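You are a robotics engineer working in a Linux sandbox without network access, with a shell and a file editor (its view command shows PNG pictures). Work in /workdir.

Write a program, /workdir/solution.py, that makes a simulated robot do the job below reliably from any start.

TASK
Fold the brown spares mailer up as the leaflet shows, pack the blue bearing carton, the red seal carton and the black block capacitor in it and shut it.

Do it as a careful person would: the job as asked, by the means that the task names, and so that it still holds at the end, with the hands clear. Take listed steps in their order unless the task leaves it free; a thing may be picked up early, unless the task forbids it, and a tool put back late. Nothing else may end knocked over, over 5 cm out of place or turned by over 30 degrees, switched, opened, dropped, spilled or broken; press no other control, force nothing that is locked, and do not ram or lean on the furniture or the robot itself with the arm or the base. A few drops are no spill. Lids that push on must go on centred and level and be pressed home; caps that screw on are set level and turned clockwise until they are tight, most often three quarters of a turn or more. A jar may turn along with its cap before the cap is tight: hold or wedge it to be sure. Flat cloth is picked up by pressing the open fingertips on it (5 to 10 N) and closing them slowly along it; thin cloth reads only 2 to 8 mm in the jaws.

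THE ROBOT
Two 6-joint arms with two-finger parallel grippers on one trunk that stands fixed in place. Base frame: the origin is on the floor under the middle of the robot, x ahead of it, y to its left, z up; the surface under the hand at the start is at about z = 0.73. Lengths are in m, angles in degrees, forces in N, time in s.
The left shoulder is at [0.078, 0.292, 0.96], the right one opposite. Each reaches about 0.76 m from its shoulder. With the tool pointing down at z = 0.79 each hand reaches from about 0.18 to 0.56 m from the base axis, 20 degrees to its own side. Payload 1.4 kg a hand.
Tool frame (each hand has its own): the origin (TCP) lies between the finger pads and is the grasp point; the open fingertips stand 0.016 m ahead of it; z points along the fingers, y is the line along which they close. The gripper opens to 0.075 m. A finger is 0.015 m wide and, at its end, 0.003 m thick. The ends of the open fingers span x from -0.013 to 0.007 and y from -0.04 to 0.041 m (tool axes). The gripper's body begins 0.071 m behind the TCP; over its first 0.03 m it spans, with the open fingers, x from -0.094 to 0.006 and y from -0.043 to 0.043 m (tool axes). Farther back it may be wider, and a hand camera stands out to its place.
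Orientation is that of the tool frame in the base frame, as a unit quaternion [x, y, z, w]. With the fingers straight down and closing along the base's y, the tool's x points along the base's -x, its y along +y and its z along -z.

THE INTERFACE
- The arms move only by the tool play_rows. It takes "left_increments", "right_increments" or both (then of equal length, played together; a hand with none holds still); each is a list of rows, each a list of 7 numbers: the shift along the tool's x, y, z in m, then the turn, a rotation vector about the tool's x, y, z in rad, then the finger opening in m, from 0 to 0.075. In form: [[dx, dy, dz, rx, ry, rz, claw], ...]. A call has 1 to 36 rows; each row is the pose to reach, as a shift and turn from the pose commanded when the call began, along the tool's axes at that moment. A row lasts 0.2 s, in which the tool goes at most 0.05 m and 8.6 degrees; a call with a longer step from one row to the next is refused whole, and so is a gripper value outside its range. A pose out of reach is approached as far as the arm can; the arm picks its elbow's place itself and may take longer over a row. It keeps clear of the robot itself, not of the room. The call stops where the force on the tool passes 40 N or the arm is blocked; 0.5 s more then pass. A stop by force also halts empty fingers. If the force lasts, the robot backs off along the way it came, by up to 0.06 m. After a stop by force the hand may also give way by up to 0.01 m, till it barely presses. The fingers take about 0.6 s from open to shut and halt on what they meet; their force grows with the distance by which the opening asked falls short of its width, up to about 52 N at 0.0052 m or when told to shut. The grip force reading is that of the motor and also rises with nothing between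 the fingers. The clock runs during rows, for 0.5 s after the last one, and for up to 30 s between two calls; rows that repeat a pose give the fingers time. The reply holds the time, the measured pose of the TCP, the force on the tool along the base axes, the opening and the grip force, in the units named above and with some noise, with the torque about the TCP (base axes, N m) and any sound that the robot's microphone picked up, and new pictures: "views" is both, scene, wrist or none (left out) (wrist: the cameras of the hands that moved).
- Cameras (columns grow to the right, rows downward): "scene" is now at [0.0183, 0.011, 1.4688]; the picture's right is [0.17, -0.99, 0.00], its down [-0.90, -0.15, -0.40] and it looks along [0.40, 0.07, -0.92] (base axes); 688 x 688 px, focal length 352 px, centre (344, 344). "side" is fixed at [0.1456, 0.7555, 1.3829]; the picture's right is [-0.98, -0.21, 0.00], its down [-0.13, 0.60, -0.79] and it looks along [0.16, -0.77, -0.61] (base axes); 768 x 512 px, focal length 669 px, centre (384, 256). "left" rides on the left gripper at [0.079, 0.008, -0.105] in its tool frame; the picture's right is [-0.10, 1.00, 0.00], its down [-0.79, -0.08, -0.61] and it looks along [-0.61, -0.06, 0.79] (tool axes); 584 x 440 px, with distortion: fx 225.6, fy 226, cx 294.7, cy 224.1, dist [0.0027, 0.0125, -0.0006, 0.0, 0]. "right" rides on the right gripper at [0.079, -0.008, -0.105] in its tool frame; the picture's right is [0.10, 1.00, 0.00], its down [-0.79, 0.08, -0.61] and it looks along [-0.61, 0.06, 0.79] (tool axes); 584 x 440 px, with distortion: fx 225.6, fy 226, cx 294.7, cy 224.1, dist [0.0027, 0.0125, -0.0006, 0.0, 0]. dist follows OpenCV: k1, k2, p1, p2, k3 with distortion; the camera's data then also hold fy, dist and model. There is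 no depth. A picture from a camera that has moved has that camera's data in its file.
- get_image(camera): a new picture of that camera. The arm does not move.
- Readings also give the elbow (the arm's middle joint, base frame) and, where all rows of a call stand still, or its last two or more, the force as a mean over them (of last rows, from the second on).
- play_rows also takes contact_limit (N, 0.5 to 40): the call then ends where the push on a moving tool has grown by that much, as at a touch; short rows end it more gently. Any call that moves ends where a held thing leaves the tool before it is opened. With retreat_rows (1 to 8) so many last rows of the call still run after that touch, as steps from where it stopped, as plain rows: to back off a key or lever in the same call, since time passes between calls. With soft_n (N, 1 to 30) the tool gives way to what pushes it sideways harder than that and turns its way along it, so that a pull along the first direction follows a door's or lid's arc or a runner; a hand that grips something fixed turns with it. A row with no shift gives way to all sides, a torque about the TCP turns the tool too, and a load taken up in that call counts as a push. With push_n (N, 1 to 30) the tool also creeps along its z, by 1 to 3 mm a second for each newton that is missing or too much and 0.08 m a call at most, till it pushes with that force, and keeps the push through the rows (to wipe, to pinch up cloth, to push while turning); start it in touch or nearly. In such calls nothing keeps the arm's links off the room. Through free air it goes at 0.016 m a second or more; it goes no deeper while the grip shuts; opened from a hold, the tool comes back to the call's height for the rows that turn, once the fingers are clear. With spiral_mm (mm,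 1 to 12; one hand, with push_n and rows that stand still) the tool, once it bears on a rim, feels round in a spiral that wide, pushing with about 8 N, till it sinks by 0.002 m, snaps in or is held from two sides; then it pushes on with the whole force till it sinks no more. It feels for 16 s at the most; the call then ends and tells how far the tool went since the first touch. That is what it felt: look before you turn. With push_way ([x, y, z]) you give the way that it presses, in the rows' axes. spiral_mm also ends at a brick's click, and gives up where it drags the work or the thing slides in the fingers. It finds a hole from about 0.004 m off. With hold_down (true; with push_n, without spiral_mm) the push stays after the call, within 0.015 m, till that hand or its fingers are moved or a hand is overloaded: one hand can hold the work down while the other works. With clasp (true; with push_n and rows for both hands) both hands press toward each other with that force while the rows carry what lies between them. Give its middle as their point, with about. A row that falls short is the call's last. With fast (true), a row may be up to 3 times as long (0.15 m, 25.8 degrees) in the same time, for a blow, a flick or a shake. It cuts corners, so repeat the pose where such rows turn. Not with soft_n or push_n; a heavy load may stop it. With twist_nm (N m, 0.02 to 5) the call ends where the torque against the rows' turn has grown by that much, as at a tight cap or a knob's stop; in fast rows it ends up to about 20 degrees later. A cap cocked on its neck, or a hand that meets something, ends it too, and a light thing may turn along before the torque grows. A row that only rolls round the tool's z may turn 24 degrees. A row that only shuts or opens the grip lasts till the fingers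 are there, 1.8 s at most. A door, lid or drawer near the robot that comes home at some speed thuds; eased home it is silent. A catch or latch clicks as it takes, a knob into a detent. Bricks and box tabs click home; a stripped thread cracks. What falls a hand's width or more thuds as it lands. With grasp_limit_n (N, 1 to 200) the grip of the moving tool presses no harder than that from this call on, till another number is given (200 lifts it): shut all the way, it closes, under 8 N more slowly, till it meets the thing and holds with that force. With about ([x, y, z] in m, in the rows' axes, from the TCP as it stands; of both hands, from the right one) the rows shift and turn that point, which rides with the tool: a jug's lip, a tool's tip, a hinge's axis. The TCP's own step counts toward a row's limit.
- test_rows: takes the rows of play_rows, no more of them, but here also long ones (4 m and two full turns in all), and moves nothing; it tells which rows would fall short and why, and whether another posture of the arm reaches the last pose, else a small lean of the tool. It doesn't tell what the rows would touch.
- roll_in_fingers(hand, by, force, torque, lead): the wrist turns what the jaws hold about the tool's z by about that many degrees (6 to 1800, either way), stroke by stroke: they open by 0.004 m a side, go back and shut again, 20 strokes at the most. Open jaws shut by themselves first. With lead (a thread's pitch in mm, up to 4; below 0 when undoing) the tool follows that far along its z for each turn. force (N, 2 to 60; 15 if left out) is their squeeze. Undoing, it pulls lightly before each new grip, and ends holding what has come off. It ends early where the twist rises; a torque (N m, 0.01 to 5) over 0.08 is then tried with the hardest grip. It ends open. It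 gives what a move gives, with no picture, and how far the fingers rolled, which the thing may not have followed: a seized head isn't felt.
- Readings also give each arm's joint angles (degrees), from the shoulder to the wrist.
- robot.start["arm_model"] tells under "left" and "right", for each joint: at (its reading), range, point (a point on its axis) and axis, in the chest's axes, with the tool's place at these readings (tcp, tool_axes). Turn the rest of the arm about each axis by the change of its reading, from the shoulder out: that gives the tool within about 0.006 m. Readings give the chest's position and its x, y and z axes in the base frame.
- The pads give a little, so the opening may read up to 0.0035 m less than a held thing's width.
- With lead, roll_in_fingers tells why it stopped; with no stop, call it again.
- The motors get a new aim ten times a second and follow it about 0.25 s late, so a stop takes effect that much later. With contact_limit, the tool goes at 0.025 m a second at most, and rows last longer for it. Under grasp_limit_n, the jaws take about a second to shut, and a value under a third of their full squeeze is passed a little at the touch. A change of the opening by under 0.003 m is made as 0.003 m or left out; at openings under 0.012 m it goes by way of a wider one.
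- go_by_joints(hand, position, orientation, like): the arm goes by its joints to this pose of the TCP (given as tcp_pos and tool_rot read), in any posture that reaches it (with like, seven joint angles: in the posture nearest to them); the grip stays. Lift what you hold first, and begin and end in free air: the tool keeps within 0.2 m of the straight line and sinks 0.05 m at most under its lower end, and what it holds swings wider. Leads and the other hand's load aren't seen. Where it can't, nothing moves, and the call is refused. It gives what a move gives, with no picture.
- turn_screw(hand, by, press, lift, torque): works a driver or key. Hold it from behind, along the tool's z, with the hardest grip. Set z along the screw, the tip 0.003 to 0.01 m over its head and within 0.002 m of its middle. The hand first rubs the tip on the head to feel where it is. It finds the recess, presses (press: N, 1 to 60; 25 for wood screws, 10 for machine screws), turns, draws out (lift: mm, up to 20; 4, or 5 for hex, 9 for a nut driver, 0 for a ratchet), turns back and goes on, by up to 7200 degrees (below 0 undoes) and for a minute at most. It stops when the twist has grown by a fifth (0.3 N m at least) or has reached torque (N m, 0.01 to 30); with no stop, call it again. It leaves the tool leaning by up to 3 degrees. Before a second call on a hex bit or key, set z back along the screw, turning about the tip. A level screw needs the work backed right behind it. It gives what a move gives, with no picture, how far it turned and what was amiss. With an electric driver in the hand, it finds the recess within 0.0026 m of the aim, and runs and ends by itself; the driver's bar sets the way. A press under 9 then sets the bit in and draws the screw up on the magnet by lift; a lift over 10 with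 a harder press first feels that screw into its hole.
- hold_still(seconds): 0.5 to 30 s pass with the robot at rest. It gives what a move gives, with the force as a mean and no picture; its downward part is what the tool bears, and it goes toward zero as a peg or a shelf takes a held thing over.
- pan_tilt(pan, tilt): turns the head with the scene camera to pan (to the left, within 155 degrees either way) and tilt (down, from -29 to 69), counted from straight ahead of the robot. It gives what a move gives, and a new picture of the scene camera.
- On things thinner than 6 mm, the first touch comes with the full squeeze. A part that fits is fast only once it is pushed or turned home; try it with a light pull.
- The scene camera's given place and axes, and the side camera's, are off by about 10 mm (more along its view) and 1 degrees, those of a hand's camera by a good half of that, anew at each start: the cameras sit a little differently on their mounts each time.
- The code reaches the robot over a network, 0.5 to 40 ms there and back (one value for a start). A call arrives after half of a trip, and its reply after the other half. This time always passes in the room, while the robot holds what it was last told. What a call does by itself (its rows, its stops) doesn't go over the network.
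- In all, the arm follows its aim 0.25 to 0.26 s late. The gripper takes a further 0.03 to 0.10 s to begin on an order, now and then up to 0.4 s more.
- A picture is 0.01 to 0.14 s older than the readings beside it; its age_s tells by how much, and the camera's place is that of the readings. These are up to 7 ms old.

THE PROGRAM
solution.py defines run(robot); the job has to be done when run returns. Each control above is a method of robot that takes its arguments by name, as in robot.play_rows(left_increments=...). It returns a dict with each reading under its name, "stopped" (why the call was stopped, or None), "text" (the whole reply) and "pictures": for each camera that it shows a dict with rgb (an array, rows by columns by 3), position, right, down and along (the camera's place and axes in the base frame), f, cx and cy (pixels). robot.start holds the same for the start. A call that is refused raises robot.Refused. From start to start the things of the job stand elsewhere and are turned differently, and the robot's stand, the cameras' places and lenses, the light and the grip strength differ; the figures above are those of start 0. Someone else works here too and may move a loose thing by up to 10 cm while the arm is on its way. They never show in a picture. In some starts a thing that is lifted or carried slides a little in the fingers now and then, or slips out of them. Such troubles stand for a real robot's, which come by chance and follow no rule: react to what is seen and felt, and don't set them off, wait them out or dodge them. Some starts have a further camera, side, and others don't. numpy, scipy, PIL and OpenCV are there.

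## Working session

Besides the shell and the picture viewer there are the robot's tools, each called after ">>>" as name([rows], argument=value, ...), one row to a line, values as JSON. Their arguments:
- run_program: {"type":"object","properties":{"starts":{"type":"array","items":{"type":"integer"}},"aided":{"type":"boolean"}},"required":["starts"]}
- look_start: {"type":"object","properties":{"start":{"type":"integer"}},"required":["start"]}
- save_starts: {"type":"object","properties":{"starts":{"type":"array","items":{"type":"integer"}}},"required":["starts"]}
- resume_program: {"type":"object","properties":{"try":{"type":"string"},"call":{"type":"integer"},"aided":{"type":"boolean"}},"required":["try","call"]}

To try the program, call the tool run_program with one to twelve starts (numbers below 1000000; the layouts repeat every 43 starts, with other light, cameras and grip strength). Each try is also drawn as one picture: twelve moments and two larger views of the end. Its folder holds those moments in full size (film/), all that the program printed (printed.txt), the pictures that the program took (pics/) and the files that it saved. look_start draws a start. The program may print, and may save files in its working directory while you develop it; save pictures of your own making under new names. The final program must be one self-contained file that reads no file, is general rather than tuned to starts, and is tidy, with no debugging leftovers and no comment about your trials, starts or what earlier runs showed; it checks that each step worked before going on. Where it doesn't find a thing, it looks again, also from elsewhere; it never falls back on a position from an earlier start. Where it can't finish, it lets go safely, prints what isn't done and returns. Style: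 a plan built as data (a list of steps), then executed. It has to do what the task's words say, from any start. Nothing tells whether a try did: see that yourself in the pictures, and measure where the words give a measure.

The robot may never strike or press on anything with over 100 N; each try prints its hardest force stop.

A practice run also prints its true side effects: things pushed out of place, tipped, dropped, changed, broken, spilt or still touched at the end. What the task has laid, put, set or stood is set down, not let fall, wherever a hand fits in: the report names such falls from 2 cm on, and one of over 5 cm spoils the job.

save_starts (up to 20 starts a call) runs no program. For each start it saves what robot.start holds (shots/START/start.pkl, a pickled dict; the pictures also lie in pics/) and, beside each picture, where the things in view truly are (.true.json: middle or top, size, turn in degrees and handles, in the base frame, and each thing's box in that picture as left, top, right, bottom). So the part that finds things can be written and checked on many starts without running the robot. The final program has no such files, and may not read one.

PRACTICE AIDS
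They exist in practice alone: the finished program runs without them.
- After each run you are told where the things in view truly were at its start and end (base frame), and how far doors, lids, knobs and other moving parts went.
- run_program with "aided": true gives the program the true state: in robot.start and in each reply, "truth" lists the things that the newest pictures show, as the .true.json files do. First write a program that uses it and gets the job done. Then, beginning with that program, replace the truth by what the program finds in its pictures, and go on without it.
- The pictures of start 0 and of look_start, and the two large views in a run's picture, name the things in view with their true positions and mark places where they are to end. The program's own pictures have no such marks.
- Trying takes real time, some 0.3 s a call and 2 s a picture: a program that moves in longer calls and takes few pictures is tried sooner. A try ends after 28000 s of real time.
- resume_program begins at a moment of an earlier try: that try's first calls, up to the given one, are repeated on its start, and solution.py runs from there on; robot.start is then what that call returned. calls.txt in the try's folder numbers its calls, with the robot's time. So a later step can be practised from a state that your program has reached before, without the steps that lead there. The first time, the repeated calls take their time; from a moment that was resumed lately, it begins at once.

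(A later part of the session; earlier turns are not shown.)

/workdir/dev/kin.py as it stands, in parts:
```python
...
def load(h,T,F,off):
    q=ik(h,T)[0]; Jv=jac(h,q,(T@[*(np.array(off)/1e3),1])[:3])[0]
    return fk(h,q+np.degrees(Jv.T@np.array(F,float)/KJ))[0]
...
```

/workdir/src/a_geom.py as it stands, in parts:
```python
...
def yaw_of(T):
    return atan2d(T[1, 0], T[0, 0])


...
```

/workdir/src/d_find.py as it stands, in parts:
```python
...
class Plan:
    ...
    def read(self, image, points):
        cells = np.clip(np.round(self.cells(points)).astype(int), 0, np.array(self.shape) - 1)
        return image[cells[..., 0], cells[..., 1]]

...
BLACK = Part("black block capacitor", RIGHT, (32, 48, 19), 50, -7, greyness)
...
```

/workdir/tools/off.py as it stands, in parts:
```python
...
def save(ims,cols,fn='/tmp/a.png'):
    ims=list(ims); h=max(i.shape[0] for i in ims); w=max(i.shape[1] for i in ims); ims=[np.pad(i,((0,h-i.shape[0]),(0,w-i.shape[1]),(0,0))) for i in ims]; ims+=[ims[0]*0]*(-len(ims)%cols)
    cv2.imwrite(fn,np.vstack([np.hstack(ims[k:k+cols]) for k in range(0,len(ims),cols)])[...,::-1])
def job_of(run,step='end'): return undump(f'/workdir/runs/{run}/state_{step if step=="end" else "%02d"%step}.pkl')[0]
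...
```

>>> run_program(starts=[29,31,4], aided=true)

```text
start 29: the program ran to its end; ended at 116 s after 77 calls; force stops 0; side effects: none; picture: runs/062_start29/film.png
truly, at the start (base frame, m): brown spares mailer middle [0.42, -0.002, 0.731], turned -89.0 degrees; blue bearing carton middle [0.528, 0.243, 0.738], turned 72.0 degrees; brown spares mailer inside top [0.424, -0.002, 0.733], turned -89.0 degrees; red seal carton middle [0.53, 0.33, 0.74], turned -118.0 degrees; black block capacitor middle [0.648, -0.285, 0.739], turned 131.0 degrees; brown spares mailer right front ear middle [0.341, -0.116, 0.731], turned to -0.0 degrees (shut 90.0, open 0.0); brown spares mailer right wall top middle [0.424, -0.161, 0.731], turned to -0.0 degrees (shut 90.0, open 0.0); brown spares mailer right outer wall middle [0.423, -0.127, 0.731], turned to -0.0 degrees (shut 90.0, open 0.0); brown spares mailer right inner wall middle [0.425, -0.195, 0.731], turned to -0.0 degrees (shut 90.0, open 0.0); brown spares mailer right back ear middle [0.504, -0.112, 0.731], turned to 0.0 degrees (shut 90.0, open 0.0); brown spares mailer front wall middle [0.337, -0.004, 0.731], turned to 0.0 degrees (shut 90.0, open 0.0); brown spares mailer back wall middle [0.503, 0.001, 0.731], turned to -0.0 degrees (shut 90.0, open 0.0); brown spares mailer right lid wing middle [0.587, -0.102, 0.731], turned to 0.0 degrees (shut 90.0, open 0.0); large former block middle [0.42, 0.49, 0.736], turned -8.0 degrees; brown spares mailer left front ear middle [0.335, 0.109, 0.731], turned to -0.0 degrees (shut 90.0, open 0.0); brown spares mailer lid middle [0.584, 0.003, 0.731], turned to -0.0 degrees (shut 90.0, open 0.0)
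truly, at the end (base frame, m): brown spares mailer middle [0.372, 0.007, 0.732], turned -89.0 degrees; blue bearing carton middle [0.528, 0.243, 0.738], turned 72.0 degrees; brown spares mailer inside top [0.376, 0.007, 0.733], turned -89.0 degrees; red seal carton middle [0.53, 0.33, 0.74], turned -118.0 degrees; black block capacitor middle [0.588, -0.284, 0.739], turned -179.0 degrees; brown spares mailer left front ear middle [0.289, 0.118, 0.736], turned to 0.1 degrees (shut 90.0, open 0.0); brown spares mailer left outer wall middle [0.37, 0.132, 0.732], turned to 0.1 degrees (shut 90.0, open 0.0); brown spares mailer front wall middle [0.289, 0.006, 0.736], turned to 8.6 degrees (shut 90.0, open 0.0); brown spares mailer left wall top middle [0.37, 0.167, 0.732], turned to -0.0 degrees (shut 90.0, open 0.0); brown spares mailer left inner wall middle [0.369, 0.2, 0.732], turned to -0.0 degrees (shut 90.0, open 0.0); brown spares mailer left back ear middle [0.452, 0.12, 0.732], turned to 0.0 degrees (shut 90.0, open 0.0); brown spares mailer back wall middle [0.455, 0.008, 0.732], turned to -0.1 degrees (shut 90.0, open 0.0); brown spares mailer right front ear middle [0.292, -0.107, 0.736], turned to 0.0 degrees (shut 90.0, open 0.0); brown spares mailer right outer wall middle [0.374, -0.118, 0.732], turned to 0.0 degrees (shut 90.0, open 0.0); brown spares mailer left lid wing middle [0.535, 0.114, 0.732], turned to 0.0 degrees (shut 90.0, open 0.0); brown spares mailer right back ear middle [0.455, -0.105, 0.732], turned to 0.0 degrees (shut 90.0, open 0.0)
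truly, parts that move: brown spares mailer right front ear turns from 90 (shut) to 0 (open) degrees: -0 at the start, -0 to -0 on the way, 0 at the end; brown spares mailer right wall top turns from 90 (shut) to 0 (open) degrees: -0 at the start, -0 to -0 on the way, 0 at the end; brown spares mailer right outer wall turns from 90 (shut) to 0 (open) degrees: -0 at the start, -0 to -0 on the way, 0 at the end; brown spares mailer right inner wall turns from 90 (shut) to 0 (open) degrees: -0 at the start, -0 to -0 on the way, 0 at the end; brown spares mailer right back ear turns from 90 (shut) to 0 (open) degrees: 0 at the start, 0 to 0 on the way, 0 at the end; brown spares mailer front wall turns from 90 (shut) to 0 (open) degrees: 0 at the start, -0.1 to 19.9 on the way, 8.6 at the end; brown spares mailer back wall turns from 90 (shut) to 0 (open) degrees: -0 at the start, -0.1 to -0 on the way, -0.1 at the end; brown spares mailer right lid wing turns from 90 (shut) to 0 (open) degrees: 0 at the start, 0 to 0 on the way, 0 at the end
5 [36] move the black block capac: 
   flat 420,-8,-89/420,-2,-89
   flat 384,-1,-91/384,5,-90
   flat 371,1,-90/371,6,-89
6 [45] square the blank: 
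   [70] 5: front9  l67.7[-1,-2,17]
   [72] 15: front20  l64.7[0,-1,17]
   [74] 28: front9  l42.2[0,-1,9]
FAILED at 7 raise the front wall [74]: Failed("the front wall's edge slipped from the fingers")
   371,1,-90/372,7,-89 front0/9

start 31: the program ran to its end; ended at 264 s after 129 calls; force stops 0; side effects: none; picture: runs/062_start31/film.png
truly, at the start (base frame, m): brown spares mailer middle [0.39, 0.012, 0.731], turned 73.0 degrees; blue bearing carton middle [0.295, 0.384, 0.738], turned 135.0 degrees; brown spares mailer inside top [0.386, 0.014, 0.733], turned 73.0 degrees; red seal carton middle [0.305, 0.294, 0.74], turned -173.0 degrees; black block capacitor middle [0.391, -0.312, 0.739], turned 51.0 degrees; brown spares mailer left back ear middle [0.279, -0.071, 0.731], turned to 0.0 degrees (shut 90.0, open 0.0); brown spares mailer left outer wall middle [0.353, -0.107, 0.731], turned to -0.0 degrees (shut 90.0, open 0.0); brown spares mailer left wall top middle [0.343, -0.14, 0.731], turned to -0.0 degrees (shut 90.0, open 0.0); brown spares mailer left inner wall middle [0.333, -0.173, 0.731], turned to -0.0 degrees (shut 90.0, open 0.0); brown spares mailer left lid wing middle [0.202, -0.04, 0.731], turned to 0.0 degrees (shut 90.0, open 0.0); brown spares mailer left front ear middle [0.435, -0.119, 0.731], turned to -0.0 degrees (shut 90.0, open 0.0); brown spares mailer back wall middle [0.31, 0.037, 0.731], turned to -0.0 degrees (shut 90.0, open 0.0); brown spares mailer lid middle [0.233, 0.061, 0.731], turned to -0.0 degrees (shut 90.0, open 0.0); brown spares mailer front wall middle [0.469, -0.012, 0.731], turned to 0.0 degrees (shut 90.0, open 0.0); brown spares mailer right lid wing middle [0.264, 0.161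, 0.731], turned to 0.0 degrees (shut 90.0, open 0.0); brown spares mailer right back ear middle [0.345, 0.144, 0.731], turned to 0.0 degrees (shut 90.0, open 0.0)
truly, at the end (base frame, m): brown spares mailer middle [0.397, 0.033, 0.731], turned 60.0 degrees; blue bearing carton middle [0.295, 0.384, 0.738], turned 135.0 degrees; brown spares mailer inside top [0.393, 0.035, 0.733], turned 60.0 degrees; red seal carton middle [0.456, 0.371, 0.74], turned -80.0 degrees; black block capacitor middle [0.499, -0.312, 0.739], turned 2.0 degrees; brown spares mailer left outer wall middle [0.334, -0.075, 0.732], turned to 0.0 degrees (shut 90.0, open 0.0); brown spares mailer left back ear middle [0.27, -0.023, 0.732], turned to 0.0 degrees (shut 90.0, open 0.0); brown spares mailer back wall middle [0.325, 0.075, 0.732], turned to 0.0 degrees (shut 90.0, open 0.0); brown spares mailer left wall top middle [0.317, -0.105, 0.732], turned to -0.0 degrees (shut 90.0, open 0.0); brown spares mailer left front ear middle [0.411, -0.105, 0.732], turned to 0.0 degrees (shut 90.0, open 0.0); brown spares mailer front wall middle [0.468, -0.008, 0.732], turned to 0.0 degrees (shut 90.0, open 0.0); brown spares mailer left inner wall middle [0.3, -0.135, 0.732], turned to -0.0 degrees (shut 90.0, open 0.0); brown spares mailer left lid wing middle [0.202, 0.024, 0.732], turned to 0.0 degrees (shut 90.0, open 0.0); brown spares mailer lid middle [0.254, 0.116, 0.732], turned to -0.0 degrees (shut 90.0, open 0.0); brown spares mailer right outer wall middle [0.459, 0.142, 0.732], turned to 0.0 degrees (shut 90.0, open 0.0); brown spares mailer right back ear middle [0.382, 0.172, 0.732], turned to 0.0 degrees (shut 90.0, open 0.0)
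truly, parts that move: brown spares mailer left back ear turns from 90 (shut) to 0 (open) degrees: 0 at the start, 0 to 0 on the way, 0 at the end; brown spares mailer left outer wall turns from 90 (shut) to 0 (open) degrees: -0 at the start, -0 to -0 on the way, 0 at the end; brown spares mailer left wall top turns from 90 (shut) to 0 (open) degrees: -0 at the start, -0 to -0 on the way, -0 at the end; brown spares mailer left inner wall turns from 90 (shut) to 0 (open) degrees: -0 at the start, -0 to -0 on the way, -0 at the end; brown spares mailer left lid wing turns from 90 (shut) to 0 (open) degrees: 0 at the start, 0 to 0 on the way, 0 at the end; brown spares mailer left front ear turns from 90 (shut) to 0 (open) degrees: -0 at the start, -0 to -0 on the way, 0 at the end; brown spares mailer back wall turns from 90 (shut) to 0 (open) degrees: -0 at the start, -0 to -0 on the way, 0 at the end; brown spares mailer lid turns from 90 (shut) to 0 (open) degrees: -0 at the start, -0 to -0 on the way, -0 at the end
4 [36] move the red seal carton a: 
5 [45] move the black block capac: 
   flat 396,12,72/390,12,73
   flat 402,37,70/395,36,71
   flat 403,40,69/396,39,69
   flat 403,41,67/396,40,68
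   flat 404,41,66/397,40,66
   flat 406,39,63/399,38,64
   flat 403,35,62/396,34,62
   flat 404,36,61/398,35,61
FAILED at 6 square the blank [126]: Failed('the blank does not stay where it is dragged')
   404,36,61/397,33,60

start 4: the program ran to its end; ended at 81 s after 57 calls; force stops 0; side effects: none; picture: runs/062_start4/film.png
truly, at the start (base frame, m): brown spares mailer middle [0.472, 0.034, 0.731], turned 43.0 degrees; blue bearing carton middle [0.61, 0.291, 0.738], turned 53.0 degrees; brown spares mailer inside top [0.469, 0.037, 0.733], turned 43.0 degrees; red seal carton middle [0.694, 0.228, 0.74], turned 86.0 degrees; black block capacitor middle [0.423, -0.204, 0.739], turned 61.0 degrees; brown spares mailer left inner wall middle [0.329, -0.097, 0.731], turned to -0.0 degrees (shut 90.0, open 0.0); brown spares mailer left wall top middle [0.354, -0.074, 0.731], turned to -0.0 degrees (shut 90.0, open 0.0); brown spares mailer lid middle [0.361, 0.155, 0.731], turned to -0.0 degrees (shut 90.0, open 0.0); brown spares mailer tuck flap middle [0.308, 0.213, 0.731], turned to -0.0 degrees (shut 90.0, open 0.0); brown spares mailer left outer wall middle [0.38, -0.05, 0.731], turned to -0.0 degrees (shut 90.0, open 0.0); brown spares mailer right lid wing middle [0.438, 0.226, 0.731], turned to 0.0 degrees (shut 90.0, open 0.0); brown spares mailer left back ear middle [0.334, 0.018, 0.731], turned to 0.0 degrees (shut 90.0, open 0.0); brown spares mailer back wall middle [0.416, 0.096, 0.731], turned to -0.0 degrees (shut 90.0, open 0.0); brown spares mailer left front ear middle [0.444, -0.102, 0.731], turned to -0.0 degrees (shut 90.0, open 0.0); brown spares mailer left lid wing middle [0.284, 0.084, 0.731], turned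 to -0.0 degrees (shut 90.0, open 0.0); brown spares mailer right back ear middle [0.5, 0.17, 0.731], turned to 0.0 degrees (shut 90.0, open 0.0)
truly, at the end (base frame, m): brown spares mailer middle [0.472, 0.034, 0.731], turned 43.0 degrees; blue bearing carton middle [0.61, 0.291, 0.738], turned 53.0 degrees; brown spares mailer inside top [0.469, 0.037, 0.733], turned 43.0 degrees; red seal carton middle [0.546, 0.372, 0.74], turned 99.0 degrees; black block capacitor middle [0.423, -0.204, 0.739], turned 61.0 degrees; brown spares mailer left front ear middle [0.444, -0.102, 0.731], turned to -0.0 degrees (shut 90.0, open 0.0); brown spares mailer left inner wall middle [0.329, -0.097, 0.731], turned to -0.0 degrees (shut 90.0, open 0.0); brown spares mailer left wall top middle [0.354, -0.074, 0.731], turned to -0.0 degrees (shut 90.0, open 0.0); brown spares mailer left outer wall middle [0.38, -0.05, 0.731], turned to -0.0 degrees (shut 90.0, open 0.0); brown spares mailer tuck flap middle [0.308, 0.213, 0.731], turned to -0.0 degrees (shut 90.0, open 0.0); brown spares mailer front wall middle [0.528, -0.027, 0.731], turned to 0.0 degrees (shut 90.0, open 0.0); brown spares mailer left back ear middle [0.334, 0.018, 0.731], turned to 0.0 degrees (shut 90.0, open 0.0); brown spares mailer lid middle [0.361, 0.155, 0.731], turned to -0.0 degrees (shut 90.0, open 0.0); brown spares mailer right lid wing middle [0.438, 0.226, 0.731], turned to 0.0 degrees (shut 90.0, open 0.0); brown spares mailer left lid wing middle [0.284, 0.084, 0.731], turned to -0.0 degrees (shut 90.0, open 0.0); brown spares mailer back wall middle [0.416, 0.096, 0.731], turned to -0.0 degrees (shut 90.0, open 0.0)
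truly, parts that move: brown spares mailer left inner wall turns from 90 (shut) to 0 (open) degrees: -0 at the start, -0 to -0 on the way, -0 at the end; brown spares mailer left wall top turns from 90 (shut) to 0 (open) degrees: -0 at the start, -0 to -0 on the way, -0 at the end; brown spares mailer lid turns from 90 (shut) to 0 (open) degrees: -0 at the start, -0 to -0 on the way, -0 at the end; brown spares mailer tuck flap turns from 90 (shut) to 0 (open) degrees: -0 at the start, -0 to -0 on the way, -0 at the end; brown spares mailer left outer wall turns from 90 (shut) to 0 (open) degrees: -0 at the start, -0 to -0 on the way, -0 at the end; brown spares mailer right lid wing turns from 90 (shut) to 0 (open) degrees: 0 at the start, 0 to 0 on the way, 0 at the end; brown spares mailer left back ear turns from 90 (shut) to 0 (open) degrees: 0 at the start, 0 to 0 on the way, 0 at the end; brown spares mailer back wall turns from 90 (shut) to 0 (open) degrees: -0 at the start, -0 to -0 on the way, -0 at the end
   [45] STOP stopped in row 2 (left hand): the force on the tool changed by as much as was asked; the commanded p
4 [36] move the red seal carton a: 
FAILED at 5 move the black block capacitor aside [54]: Failed('the hand missed the black block capacitor')
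   466,24,41/472,34,43
```

```bash
cd /workdir && cat > /tmp/t.py <<'E'
exec(open('/workdir/tools/off.py').read())
L=pickle.load(open('runs/062_start4/log.pkl','rb'))
for n,name,kw,r in L[45:54]: print(n,name,r.get('right_tcp_pos'),r.get('right_opening'),r.get('right_finger_force'),r.get('right_force'),r.get('stopped'))
J=job_of('062_start4'); print(J.places[BLACK][:2,3],yaw_of(J.places[BLACK]))
f=sorted(glob.glob('runs/062_start4/pics/*right.png'))[-3:-1]; save([cv2.imread(x)[...,::-1] for x in f],2); print(f)
E
python /tmp/t.py
```

```text
46 play_rows [0.2863, -0.326, 0.9873] 0.0749 0.1 [0.0, 0.5, -0.5] None
47 play_rows [0.2863, -0.326, 0.9873] 0.0749 0.1 [-0.1, 0.2, 0.2] None
48 play_rows [0.4216, -0.2095, 0.8262] 0.0564 0.1 [0.0, 0.8, 0.1] None
49 get_image None None None None None
50 play_rows [0.418, -0.208, 0.7933] 0.0564 0.2 [0.4, 0.6, 0.0] None
51 play_rows [0.4169, -0.2066, 0.7544] 0.0564 0.1 [0.6, -0.3, -0.2] None
52 play_rows [0.4169, -0.2076, 0.7532] 0.0475 0.2 [-0.7, -0.1, 0.7] None
53 play_rows [0.4169, -0.2077, 0.7534] 0.0564 0.1 [-1.0, -0.1, 0.6] None
54 play_rows [0.4171, -0.2072, 0.8253] 0.0564 0.0 [0.1, 1.0, -0.6] None
[ 410. -212.] 150.00000000005193
['runs/062_start4/pics/041_right.png', 'runs/062_start4/pics/058_right.png']
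```

View /tmp/a.png

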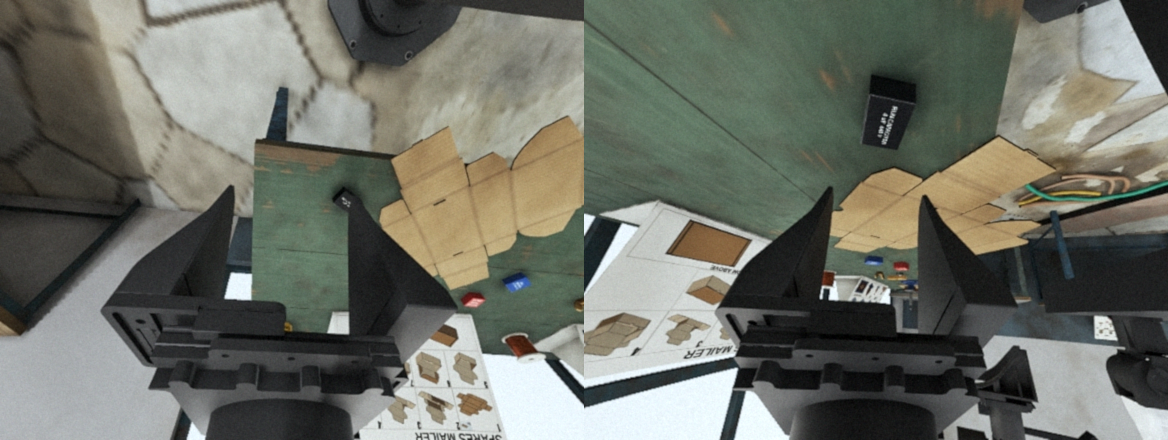

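```bash
cd /workdir; wc -l src/*.py dev/hook.py; cat src/e_arms.py
```

```text
  260 src/a_geom.py
   85 src/b_model.py
  191 src/c_vision.py
  162 src/d_find.py
  160 src/e_arms.py
  283 src/f_job.py
  301 src/g_fold.py
   35 src/h_plan.py
  114 dev/hook.py
 1591 total
# ---------------------------------------------------------------- the robot

SCENE = 0
CAMERAS = {SCENE: "scene", **HAND}
SAG = np.array([0, 0.07, 0.04, 0.4, 0, 0])


class Failed(Exception):
    """A step did not come out as it should."""


def sag(side, q):
    """How far the joints give under the arm's weight beyond what their motors read."""
    T, places, ways = arm_at(side, q)
    centres = np.array([places[1:3].mean(0), places[2:4].mean(0), places[3], places[4], apply(T, (-35, 0, -100))])
    masses = np.array([1.5, 1.2, 0.5, 0.5, 1.0]) * (np.array([1, 2, 2, 3, 5]) >= np.arange(6)[:, None])
    levers = masses @ centres - masses.sum(1, keepdims=True) * places
    return SAG * -9.8e-3 * np.cross(ways, levers)[:, 2]


class Calibration:
    """Learns from pictures of the flat blank how the joints and the cameras really sit."""

    def __init__(self):
        self.joints = {side: np.zeros(6) for side in SIDES}
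        self.mounts = {camera: np.zeros(6) for camera in CAMERAS}
        self.frames, self.sightings = [], []

    def true_tool(self, side, reading):
        q = joints_for(side, reading)[0]
        return arm_at(side, q + self.joints[side] + sag(side, q))[0]

    def tool_to_ask(self, side, T):
        q = joints_for(side, T)[0]
        return arm_at(side, np.clip(q - self.joints[side] - sag(side, q), JOINT_LOW, JOINT_HIGH))[0]

    def camera(self, camera, given, reading):
        if camera != SCENE:
            given = self.true_tool(camera, reading) @ inv(reading) @ given
        return given @ nudge(self.mounts[camera])

    def add(self, view, seen_from, covariance):
        """Notes from where a camera sees the blank, as it lies at the last of the frames."""
        noise = covariance + np.diag([0.4] * 3 + [0.15] * 3) ** 2
        self.sightings.append((view.camera, view.given, view.reading, len(self.frames) - 1,
                               inv(self.frames[-1]) @ seen_from, inv(np.linalg.cholesky(noise))))

    def solve(self):
        """Fits joints, mounts and frames to all sightings; returns how well these agree."""
        start = [frame.copy() for frame in self.frames]
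        spread = np.array([3] * 12 + [12, 12, 12, 1.5, 1.5, 1.5] + [8, 8, 8, 1, 1, 1] * 2 + [100] * 3 * len(start))

        def misses(v):
            self.joints = dict(zip(SIDES, v[:12].reshape(2, 6)))
            self.mounts = dict(zip((SCENE, *SIDES), v[12:30].reshape(3, 6)))
            self.frames = [frame @ nudge((x, y, 0, 0, 0, yaw)) for frame, (x, y, yaw) in zip(start, v[30:].reshape(-1, 3))]
            return np.concatenate([v / spread] + [scale @ nudge_of(inv(self.camera(*taken)) @ self.frames[number] @ seen)
                                                  for *taken, number, seen, scale in self.sightings])

        def weigh(miss, part):
            sizes = (miss[len(spread):].reshape(-1, 6) ** 2).mean(1)
            return np.r_[np.ones(len(spread)), np.repeat(1 / (1 + part * sizes / 4), 6)]

        v = np.r_[[*self.joints.values(), *(self.mounts[c] for c in (SCENE, *SIDES))]].ravel()
        v = np.r_[v, np.zeros(3 * len(start))]
        for _ in range(3):
            v = gauss_newton(misses, v, weigh)[0]
        return np.sqrt((misses(v)[len(spread):].reshape(-1, 6) ** 2).mean(1))


def completed(waypoint, T, opening):
    if isinstance(waypoint, tuple):
        return waypoint
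    return (T, waypoint) if np.isscalar(waypoint) else (waypoint, opening)


class Arms:
    """Moves and reads the robot in corrected poses.  A waypoint is a pose, an opening or a pair of both."""

    def __init__(self, robot):
        self.robot, self.reply = robot, robot.start
        self.calibration, self.hues = Calibration(), {}
        self.asked = {side: self.reading(side) for side in SIDES}
        self.claw = {side: min(self.opening(side), 75) for side in SIDES}
        self.clicks = 0

    def call(self, name, **arguments):
        try:
            self.reply = getattr(self.robot, name)(**arguments)
        except self.robot.Refused as refusal:
            raise Failed(f"the robot refused a move ({refusal})")
        self.clicks += "click" in str(self.reply.get("heard", ""))

    def reading(self, side):
        return pose(Rotation.from_quat(self.reply[HAND[side] + "_tool_rot"]).as_matrix(),
                    np.multiply(self.reply[HAND[side] + "_tcp_pos"], 1000))

    def tool(self, side):
        return self.calibration.true_tool(side, self.reading(side))

    def aim(self, side):
        return self.calibration.true_tool(side, self.asked[side])

    def opening(self, side):
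        return self.reply[HAND[side] + "_opening"] * 1000

    def force(self, side):
        return np.array(self.reply[HAND[side] + "_force"])

    def rows(self, paths, speed, spin):
        """The waypoints of the hands cut into rows that keep in step."""
        last = {side: (self.aim(side), self.claw[side]) for side in paths}
        rows = {side: [] for side in paths}
        for i in range(max(map(len, paths.values()))):
            ends = {side: completed(path[min(i, len(path) - 1)], *last[side]) for side, path in paths.items()}
            legs = [nudge_of(inv(last[side][0]) @ ends[side][0]) for side in paths]
            count = int(np.ceil(max(max(norm(leg[:3]) / speed, norm(leg[3:]) / spin, 0.1) for leg in legs) / 0.2))
            for side in paths:
                (A, a), (B, b) = last[side], ends[side]
                rows[side] += [(self.calibration.tool_to_ask(side, between(A, B, k / count)), a + (b - a) * k / count)
                               for k in range(1, count + 1)]
            last = ends
        return rows

    def move(self, paths, speed=150, spin=35, dwell=0, may_stop=False, **options):
        """Plays the waypoints of one hand or both.  Returns whether they were played to the end."""
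        rows = {side: steps + steps[-1:] * dwell for side, steps in self.rows(paths, speed, spin).items()}
        for first in range(0, len(rows[min(rows)]), 36):
            increments = {}
            for side, steps in rows.items():
                back = inv(self.asked[side])
                increments[HAND[side] + "_increments"] = [
                    [*map(float, nudge_of(back @ T) * np.repeat([1e-3, np.pi / 180], 3)), float(np.clip(claw, 0, 75)) / 1000]
                    for T, claw in steps[first:first + 36]]
            self.call("play_rows", **increments, **options)
            for side, steps in rows.items():
                self.asked[side], self.claw[side] = steps[first:first + 36][-1]
                if self.reply["stopped"] or self.astray(side):
                    self.asked[side] = self.reading(side)
            if self.reply["stopped"]:
                if not may_stop:
                    raise Failed(self.reply["stopped"])
                return False
        return True

    def astray(self, side):
        """Whether the last rows of a hand fell short of what was asked."""
        miss = nudge_of(inv(self.asked[side]) @ self.reading(side))
        return any(key.startswith(HAND[side]) and "out of reach" in key for key in self.reply) and norm(miss) > 4

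    def view(self, camera):
        view = View(self.robot.get_image(camera=CAMERAS[camera])["pictures"][CAMERAS[camera]])
        view.camera, view.reading = camera, None if camera == SCENE else self.reading(camera)
        view.pose = self.calibration.camera(camera, view.given, view.reading)
        view.blockers = [(BEAM, np.eye(4))] + [body for side in SIDES for body in
                                               arm_solids(side, self.tool(side), self.opening(side), side != camera)]
        if camera not in self.hues:
            self.hues[camera] = guess_hues(view)
        view.bench, view.card = self.hues[camera]
        return view
```

```bash
cd /workdir; cat src/f_job.py
```

```text
# ---------------------------------------------------------------- the job

WORK, SWING = on_bench(385, 0, -90), on_bench(310, 0, -90)
MIDDLE = np.array([0, 55.0, 0])
DOWN = axes(-UP, np.array([-1.0, 0, 0]))
OPEN, HARD, GENTLE = 75, 200, 9
CALIBRATION_POSES = (((150, -40, 150), 0, (0, 0, 0)), ((170, 0, 130), 0, (0, 0, 90)), ((100, -50, 100), 0, (30, 0, 90)),
                     ((130, 40, 110), 0, (52, 25, 0)), ((200, 0, 80), 0, (52, 0, 0)), ((130, 14, 100), 38, (0, 0, 0)),
                     ((70, 50, 130), 0, (70, 0, 90)), ((110, -70, 100), 0, (32, 0, 60)))


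def ready(side):
    return placed((270, -270 * side, 930), DOWN)


def aside(side):
    return placed((270, -330 * side, 970), DOWN)


def raised(T, height):
    return shift(z=height) @ T


def expect(condition, complaint):
    if not condition:
        raise Failed(complaint)


def apart(A, B):
    """The distance and the angle between two poses."""
    return norm((A - B)[:3, 3]), norm(turn_of(inv(A) @ B))


class Bench:
    """What is where on the bench, and how to get the blank and the parts into place."""

    def __init__(self, robot):
        self.arms = Arms(robot)
        self.frame, self.angles = WORK, dict.fromkeys(PANELS, 0.0)
        self.places, self.packed = {}, []
        self.plan = whole_bench(5)
        self.top = self.clear = np.zeros(self.plan.shape, bool)

    def at(self, side, point, R, force=None, offset=TIP):
        """A tool pose given in the mailer's frame, pushing with a force."""
        T = self.frame @ placed(point, R, offset)
        return T if force is None else loaded(side, T, self.frame[:3, :3] @ force, offset)

    def go(self, side, *waypoints, **options):
        return self.arms.move({side: waypoints}, **options)

    def both(self, path, **options):
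        return self.arms.move({side: path(side) for side in SIDES}, **options)

    def close(self, side, limit=HARD):
        self.go(side, 0, grasp_limit_n=limit)
        return self.arms.opening(side)

    def views(self, cameras=(SCENE, *SIDES)):
        return [self.arms.view(camera) for camera in cameras]

    def free(self, side, T, opening, things=()):
        """Whether an arm can take a pose without touching the robot's beam or the things."""
        if spare(side, T) < 5:
            return False
        points = np.vstack([apply(P, solid.points) for solid, P in arm_solids(side, T, opening)])
        return BEAM.gap(np.eye(4), points) > 15 and all(solid.gap(P, points) > 7 for solid, P in things)

    # ---- looking round

    def find_blank(self):
        self.both(lambda side: [(aside(side), OPEN)], grasp_limit_n=HARD)
        for pan, tilt in ((0, 58), (-20, 55), (20, 55), (0, 45)):
            self.arms.call("pan_tilt", pan=pan, tilt=tilt)
            self.arms.hues.clear()
            frame = find_blank(self.arms.view(SCENE))
            if frame is not None:
                self.frame = frame
                return
        raise Failed("the blank is not to be seen")

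    def calibrate(self):
        """Looks at the blank from many postures, to learn where hands and cameras really are."""
        calibration = self.arms.calibration
        views = self.views()
        for (x, y, z), tilt, lean in CALIBRATION_POSES:
            self.both(lambda side: [WORK @ placed((side * x, y, z), rx(tilt) @ leaning(side, *lean))], dwell=2)
            views += self.views(SIDES)
        self.both(lambda side: [aside(side)], dwell=2)
        views += self.views([SCENE])
        before, after = find_blank(views[0]), find_blank(views[-1])
        expect(before is not None and after is not None, "the blank is not to be seen")
        expect(max(apart(before, after)) < 3, "the blank was moved")
        calibration.frames.append(after)
        earlier = list(calibration.sightings)
        for search in (40, 0):
            calibration.sightings = list(earlier)
            for view in views:
                view.pose = calibration.camera(view.camera, view.given, view.reading)
                seen_from, fit = sight_blank(view, calibration.frames[-1], search * (view.camera != SCENE))
                if fit.share > 0.45 and fit.support > 25:
                    calibration.add(view, seen_from, fit.covariance)
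            misses = calibration.solve()[len(earlier):]
        self.frame = calibration.frames[-1]
        for camera in CAMERAS:
            self.arms.hues[camera] = measure_hues([view for view in views if view.camera == camera], self.frame)
        expect((misses < 2.5).sum() >= 14, "the pictures of the blank do not agree")

    def survey(self):
        """Finds the parts and maps the bench top."""
        self.both(lambda side: [aside(side)], dwell=2)
        self.map(self.views())

    def map(self, views):
        plan = self.plan
        self.places = {part: self.search(part, views) for part in PARTS}
        bare = np.any([(view.benchness(colours) > 0.75) & shown for view in views
                       for colours, shown in [view.plan(plan.grid)]], axis=0)
        bare = cv2.medianBlur(bare.astype(np.uint8), 3)
        _, labels, stats, _ = cv2.connectedComponentsWithStats(cv2.morphologyEx(bare, cv2.MORPH_OPEN, np.ones((3, 3))))
        points = plan.grid[(labels > 0) & (stats[labels, cv2.CC_STAT_AREA] * plan.step ** 2 > 2e4)][:, :2]
        expect(len(points), "the bench is not to be seen")
        ours = plan.mask(footprint(self.frame) + [part.footprint(T) for part, T in self.places.items()], 15)
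        self.top = plan.mask([points[ConvexHull(points).vertices]])
        self.clear = self.top & (ours | (bare > 0))

    def search(self, part, views):
        """Where a part lies: the views have their say on each other's best guesses."""
        guesses = [part.find(view)[1] for view in views]
        checks = [[part.find_near(view, guess, 14, 2) for view in views] for guess in guesses]
        score, frame = max(max(checks, key=lambda check: sum(max(score, 0) ** 2 for score, _ in check)),
                           key=lambda pair: pair[0])
        expect(score > 0.45, f"the {part.name} is not to be seen")
        return frame

    def span(self):
        """From where to where the bench is clear straight ahead of the robot."""
        ahead, xs = np.abs(self.plan.y[0]) < 140, self.plan.x[:, 0]
        edge = xs[(self.top[:, ahead].mean(1) > 0.5).argmax()]
        return edge, xs[((self.clear[:, ahead].mean(1) < 0.65) & (xs > edge + 300) | (xs == xs[-1])).argmax()]

    # ---- the parts

    def obstacles(self, but=None):
        things = [(part.solid, T) for part, T in self.places.items() if part is not but]
        return things + [(PANELS[name].solid, self.frame @ T) for name, T in unfold(self.angles).items()
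                         if apply(T, PANELS[name].solid.corners)[:, 2].max() > 10]

    def grips(self, part, place, tilts):
        """The ways in which the part's hand can take it, as poses in the part's frame, the easiest first."""
        side, things = part.side, self.obstacles(part)
        for tilt in tilts:
            grips = [placed((0, 0, 2.5 + 6.5 * sind(tilt)), rz(yaw) @ rx(tilt) @ leaning(side))
                     for yaw in range(0, 360, part.period)]
            for grip in sorted(grips, key=lambda grip: apart(ready(side), place @ grip)[1]):
                above = raised(place @ grip, 70)
                way = [place @ grip, above] + [between(above, ready(side), part) for part in (0.3, 0.6)]
                if all(self.free(side, T, part.span, things) for T in way):
                    yield grip

    def take(self, part, tilts):
        """Picks a part up, looking for it from just above.  Returns the grip."""
        side = part.side
        for _ in range(4):
            place = self.places[part]
            grip = next(self.grips(part, place, tilts), None)
            expect(grip is not None, f"the {part.name} lies where the hand cannot take it")
            self.go(side, (raised(place @ grip, 70), part.span), dwell=2)
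            view = self.arms.view(side)
            score, seen = part.find_near(view, part.find_near(view, place, 130, 4)[1], 8, 1)
            if score < 0.45:
                self.go(side, ready(side))
                self.places[part] = self.search(part, self.views())
                continue
            turned = wrap(yaw_of(seen) - yaw_of(place), part.period)
            self.places[part] = on_bench(*seen[:2, 3], yaw_of(place) + turned)
            if apart(place, seen)[0] < 15 and abs(turned) < 12:
                break
        else:
            raise Failed(f"the {part.name} is not where it was seen")
        T = self.places[part] @ grip
        self.go(side, raised(T, 40), dwell=1)
        down = self.go(side, T, speed=25, contact_limit=6, may_stop=True)
        if not (down or self.arms.tool(side)[2, 3] < T[2, 3] + 4) or abs(self.close(side, GENTLE) - part.size[0]) > 4:
            self.go(side, part.span)
            self.go(side, raised(T, 70))
            raise Failed(f"the hand missed the {part.name}")
        return grip

    def carry(self, part, *waypoints, **options):
        self.go(part.side, *waypoints, **options)
        expect(abs(self.arms.opening(part.side) - part.size[0]) < 4, f"the {part.name} slipped out")

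    def room(self, part):
        """Where on the bench a part is out of the way of all that happens to the blank."""
        plan, frames = self.plan, self.drag_path() + [on_bench(x, 0, -90) for x in (310, 350, 385)]
        swept = [shape for frame in frames for shape in footprint(frame)] + [np.array(oblong(345, 445, -320, 320))]
        return ~plan.mask(swept, 50) & (-part.side * plan.y > 205)

    def move_aside(self, part):
        """Puts a part where it is in nobody's way and easy to take for packing, unless it lies so already."""
        side, plan, room = part.side, self.plan, self.room(part)
        reach = np.hypot(plan.x - 60, plan.y + 300 * side)
        if plan.read(room & (reach < 560), self.places[part][:3, 3]) and next(self.grips(part, self.places[part], [30]), None) is not None:
            return
        others = plan.mask([other.footprint(T) for other, T in self.places.items() if other is not part])
        crowding = np.maximum(60 - plan.distance(~self.clear), 0) * 2 + np.maximum(80 - plan.distance(others), 0) * 2
        cost = (np.hypot(plan.x - self.places[part][0, 3], plan.y - self.places[part][1, 3]) * 0.1 + crowding
                + np.maximum(np.abs(reach - 410) - 110, 0) + 2 * plan.distance(room))
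        spots = [(plan.x.flat[i], plan.y.flat[i]) for i in np.argsort(cost, axis=None)[:600:4]]
        grip = self.take(part, (30, 15, 0, 38, 45, 52))
        for x, y in spots:
            facing = atan2d(y + 300 * side, x - 60) - atan2d(*-grip[1::-1, 0])
            place = on_bench(x, y, facing)
            way = [raised(between(self.places[part], place, share) @ grip, 35) for share in np.linspace(0, 1, 5)]
            if all(self.free(side, T, part.span) for T in way + [place @ grip]):
                self.carry(part, *way, raised(place @ grip, 10), speed=120)
                self.places[part] = place
                break
        self.go(side, self.places[part] @ grip, speed=25, contact_limit=4, may_stop=True)
        self.go(side, part.span)
        self.go(side, raised(self.places[part] @ grip, 70), ready(side))

    # ---- squaring the blank

    def goal(self):
        return on_bench(np.clip(self.span()[0] + 75, 320, 410), 0, -90)

    def drag_path(self):
        """Poses of the blank on its way to where it is folded, short of what stands behind it."""
        start, goal = (T @ shift(*MIDDLE) for T in (self.frame, self.goal()))
        distance, angle = apart(start, goal)
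        path = [between(start, goal, share) @ shift(*-MIDDLE) for share in np.linspace(0, 1, 2 + int(max(distance / 30, angle / 12)))]
        limit = max(self.span()[1] - 15, *(np.vstack(footprint(T))[:, 0].max() for T in (path[0], path[-1])))
        return [shift(x=min(0, limit - np.vstack(footprint(T))[:, 0].max())) @ T for T in path]

    def best_drag(self, path):
        """The hand and its pose on the blank that get the blank farthest along its path."""
        best, things = (-np.inf,), self.obstacles()
        for x, y in ((0, 55), (0, 10), (55, 30), (-55, 30), (0, 110), (0, -35)):
            for tilt in (0, 15, 30):
                for side in SIDES:
                    for yaw in range(0, 360, 30):
                        touch = placed((x, y, CARD), rz(yaw) @ rx(tilt) @ leaning(side), (6.5 * (tilt > 0), 0, 16))
                        handicap = np.hypot(x, y - 55) / 150 + tilt / 100 + apart(ready(side), path[0] @ touch)[1] / 600
                        count = 0
                        for check in (lambda T: spare(side, T) > 8, lambda T: self.free(side, T, OPEN, things)):
                            way = [raised(path[0] @ touch, 50)] + [T @ touch for T in path[:count or None]]
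                            count = next((i for i, T in enumerate(way) if not check(T)), len(way)) - 1
                            score = (count - 1) / (len(path) - 1) - handicap
                            if count < 2 or score <= best[0]:
                                break
                        else:
                            best = score, side, touch, count
        expect(len(best) > 1, "no hand can drag the blank")
        return best[1:]

    def find_flat(self):
        """Finds the flat blank anew."""
        views = self.views()
        frame = find_blank(views[0])
        expect(frame is not None, "the blank is not to be seen")
        fit = EdgeFit(views, lambda v: (frame @ nudge((v[0], v[1], 0, 0, 0, v[2])), {}), (10, 10, 3), (8, 5, 4, 4))
        self.frame = fit.frame

    def square_blank(self):
        """Drags the blank with the fingertips to the middle of the bench, its lid away from the robot."""
        for _ in range(8):
            self.both(lambda side: [aside(side)], dwell=1)
            self.find_flat()
            distance, angle = apart(self.frame, self.goal())
            if distance < 12 and angle < 4:
                return
            path = self.drag_path()
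            side, touch, count = self.best_drag(path)
            way = [T @ touch for T in path[:count]]
            self.go(side, (raised(way[0], 50), OPEN), raised(way[0], 8))
            self.go(side, loaded(side, way[0], -7 * UP), speed=30)
            self.go(side, *(loaded(side, B, -7 * UP + 3 * np.tanh(norm(step) / 10) * unit(step))
                            for A, B in zip(way, way[1:]) for step in [(B - A)[:3, 3]]), speed=60, spin=25, dwell=1)
            rest = self.arms.tool(side)
            self.go(side, rest, raised(rest, 50), speed=80)
        raise Failed("the blank does not stay where it is dragged")
```

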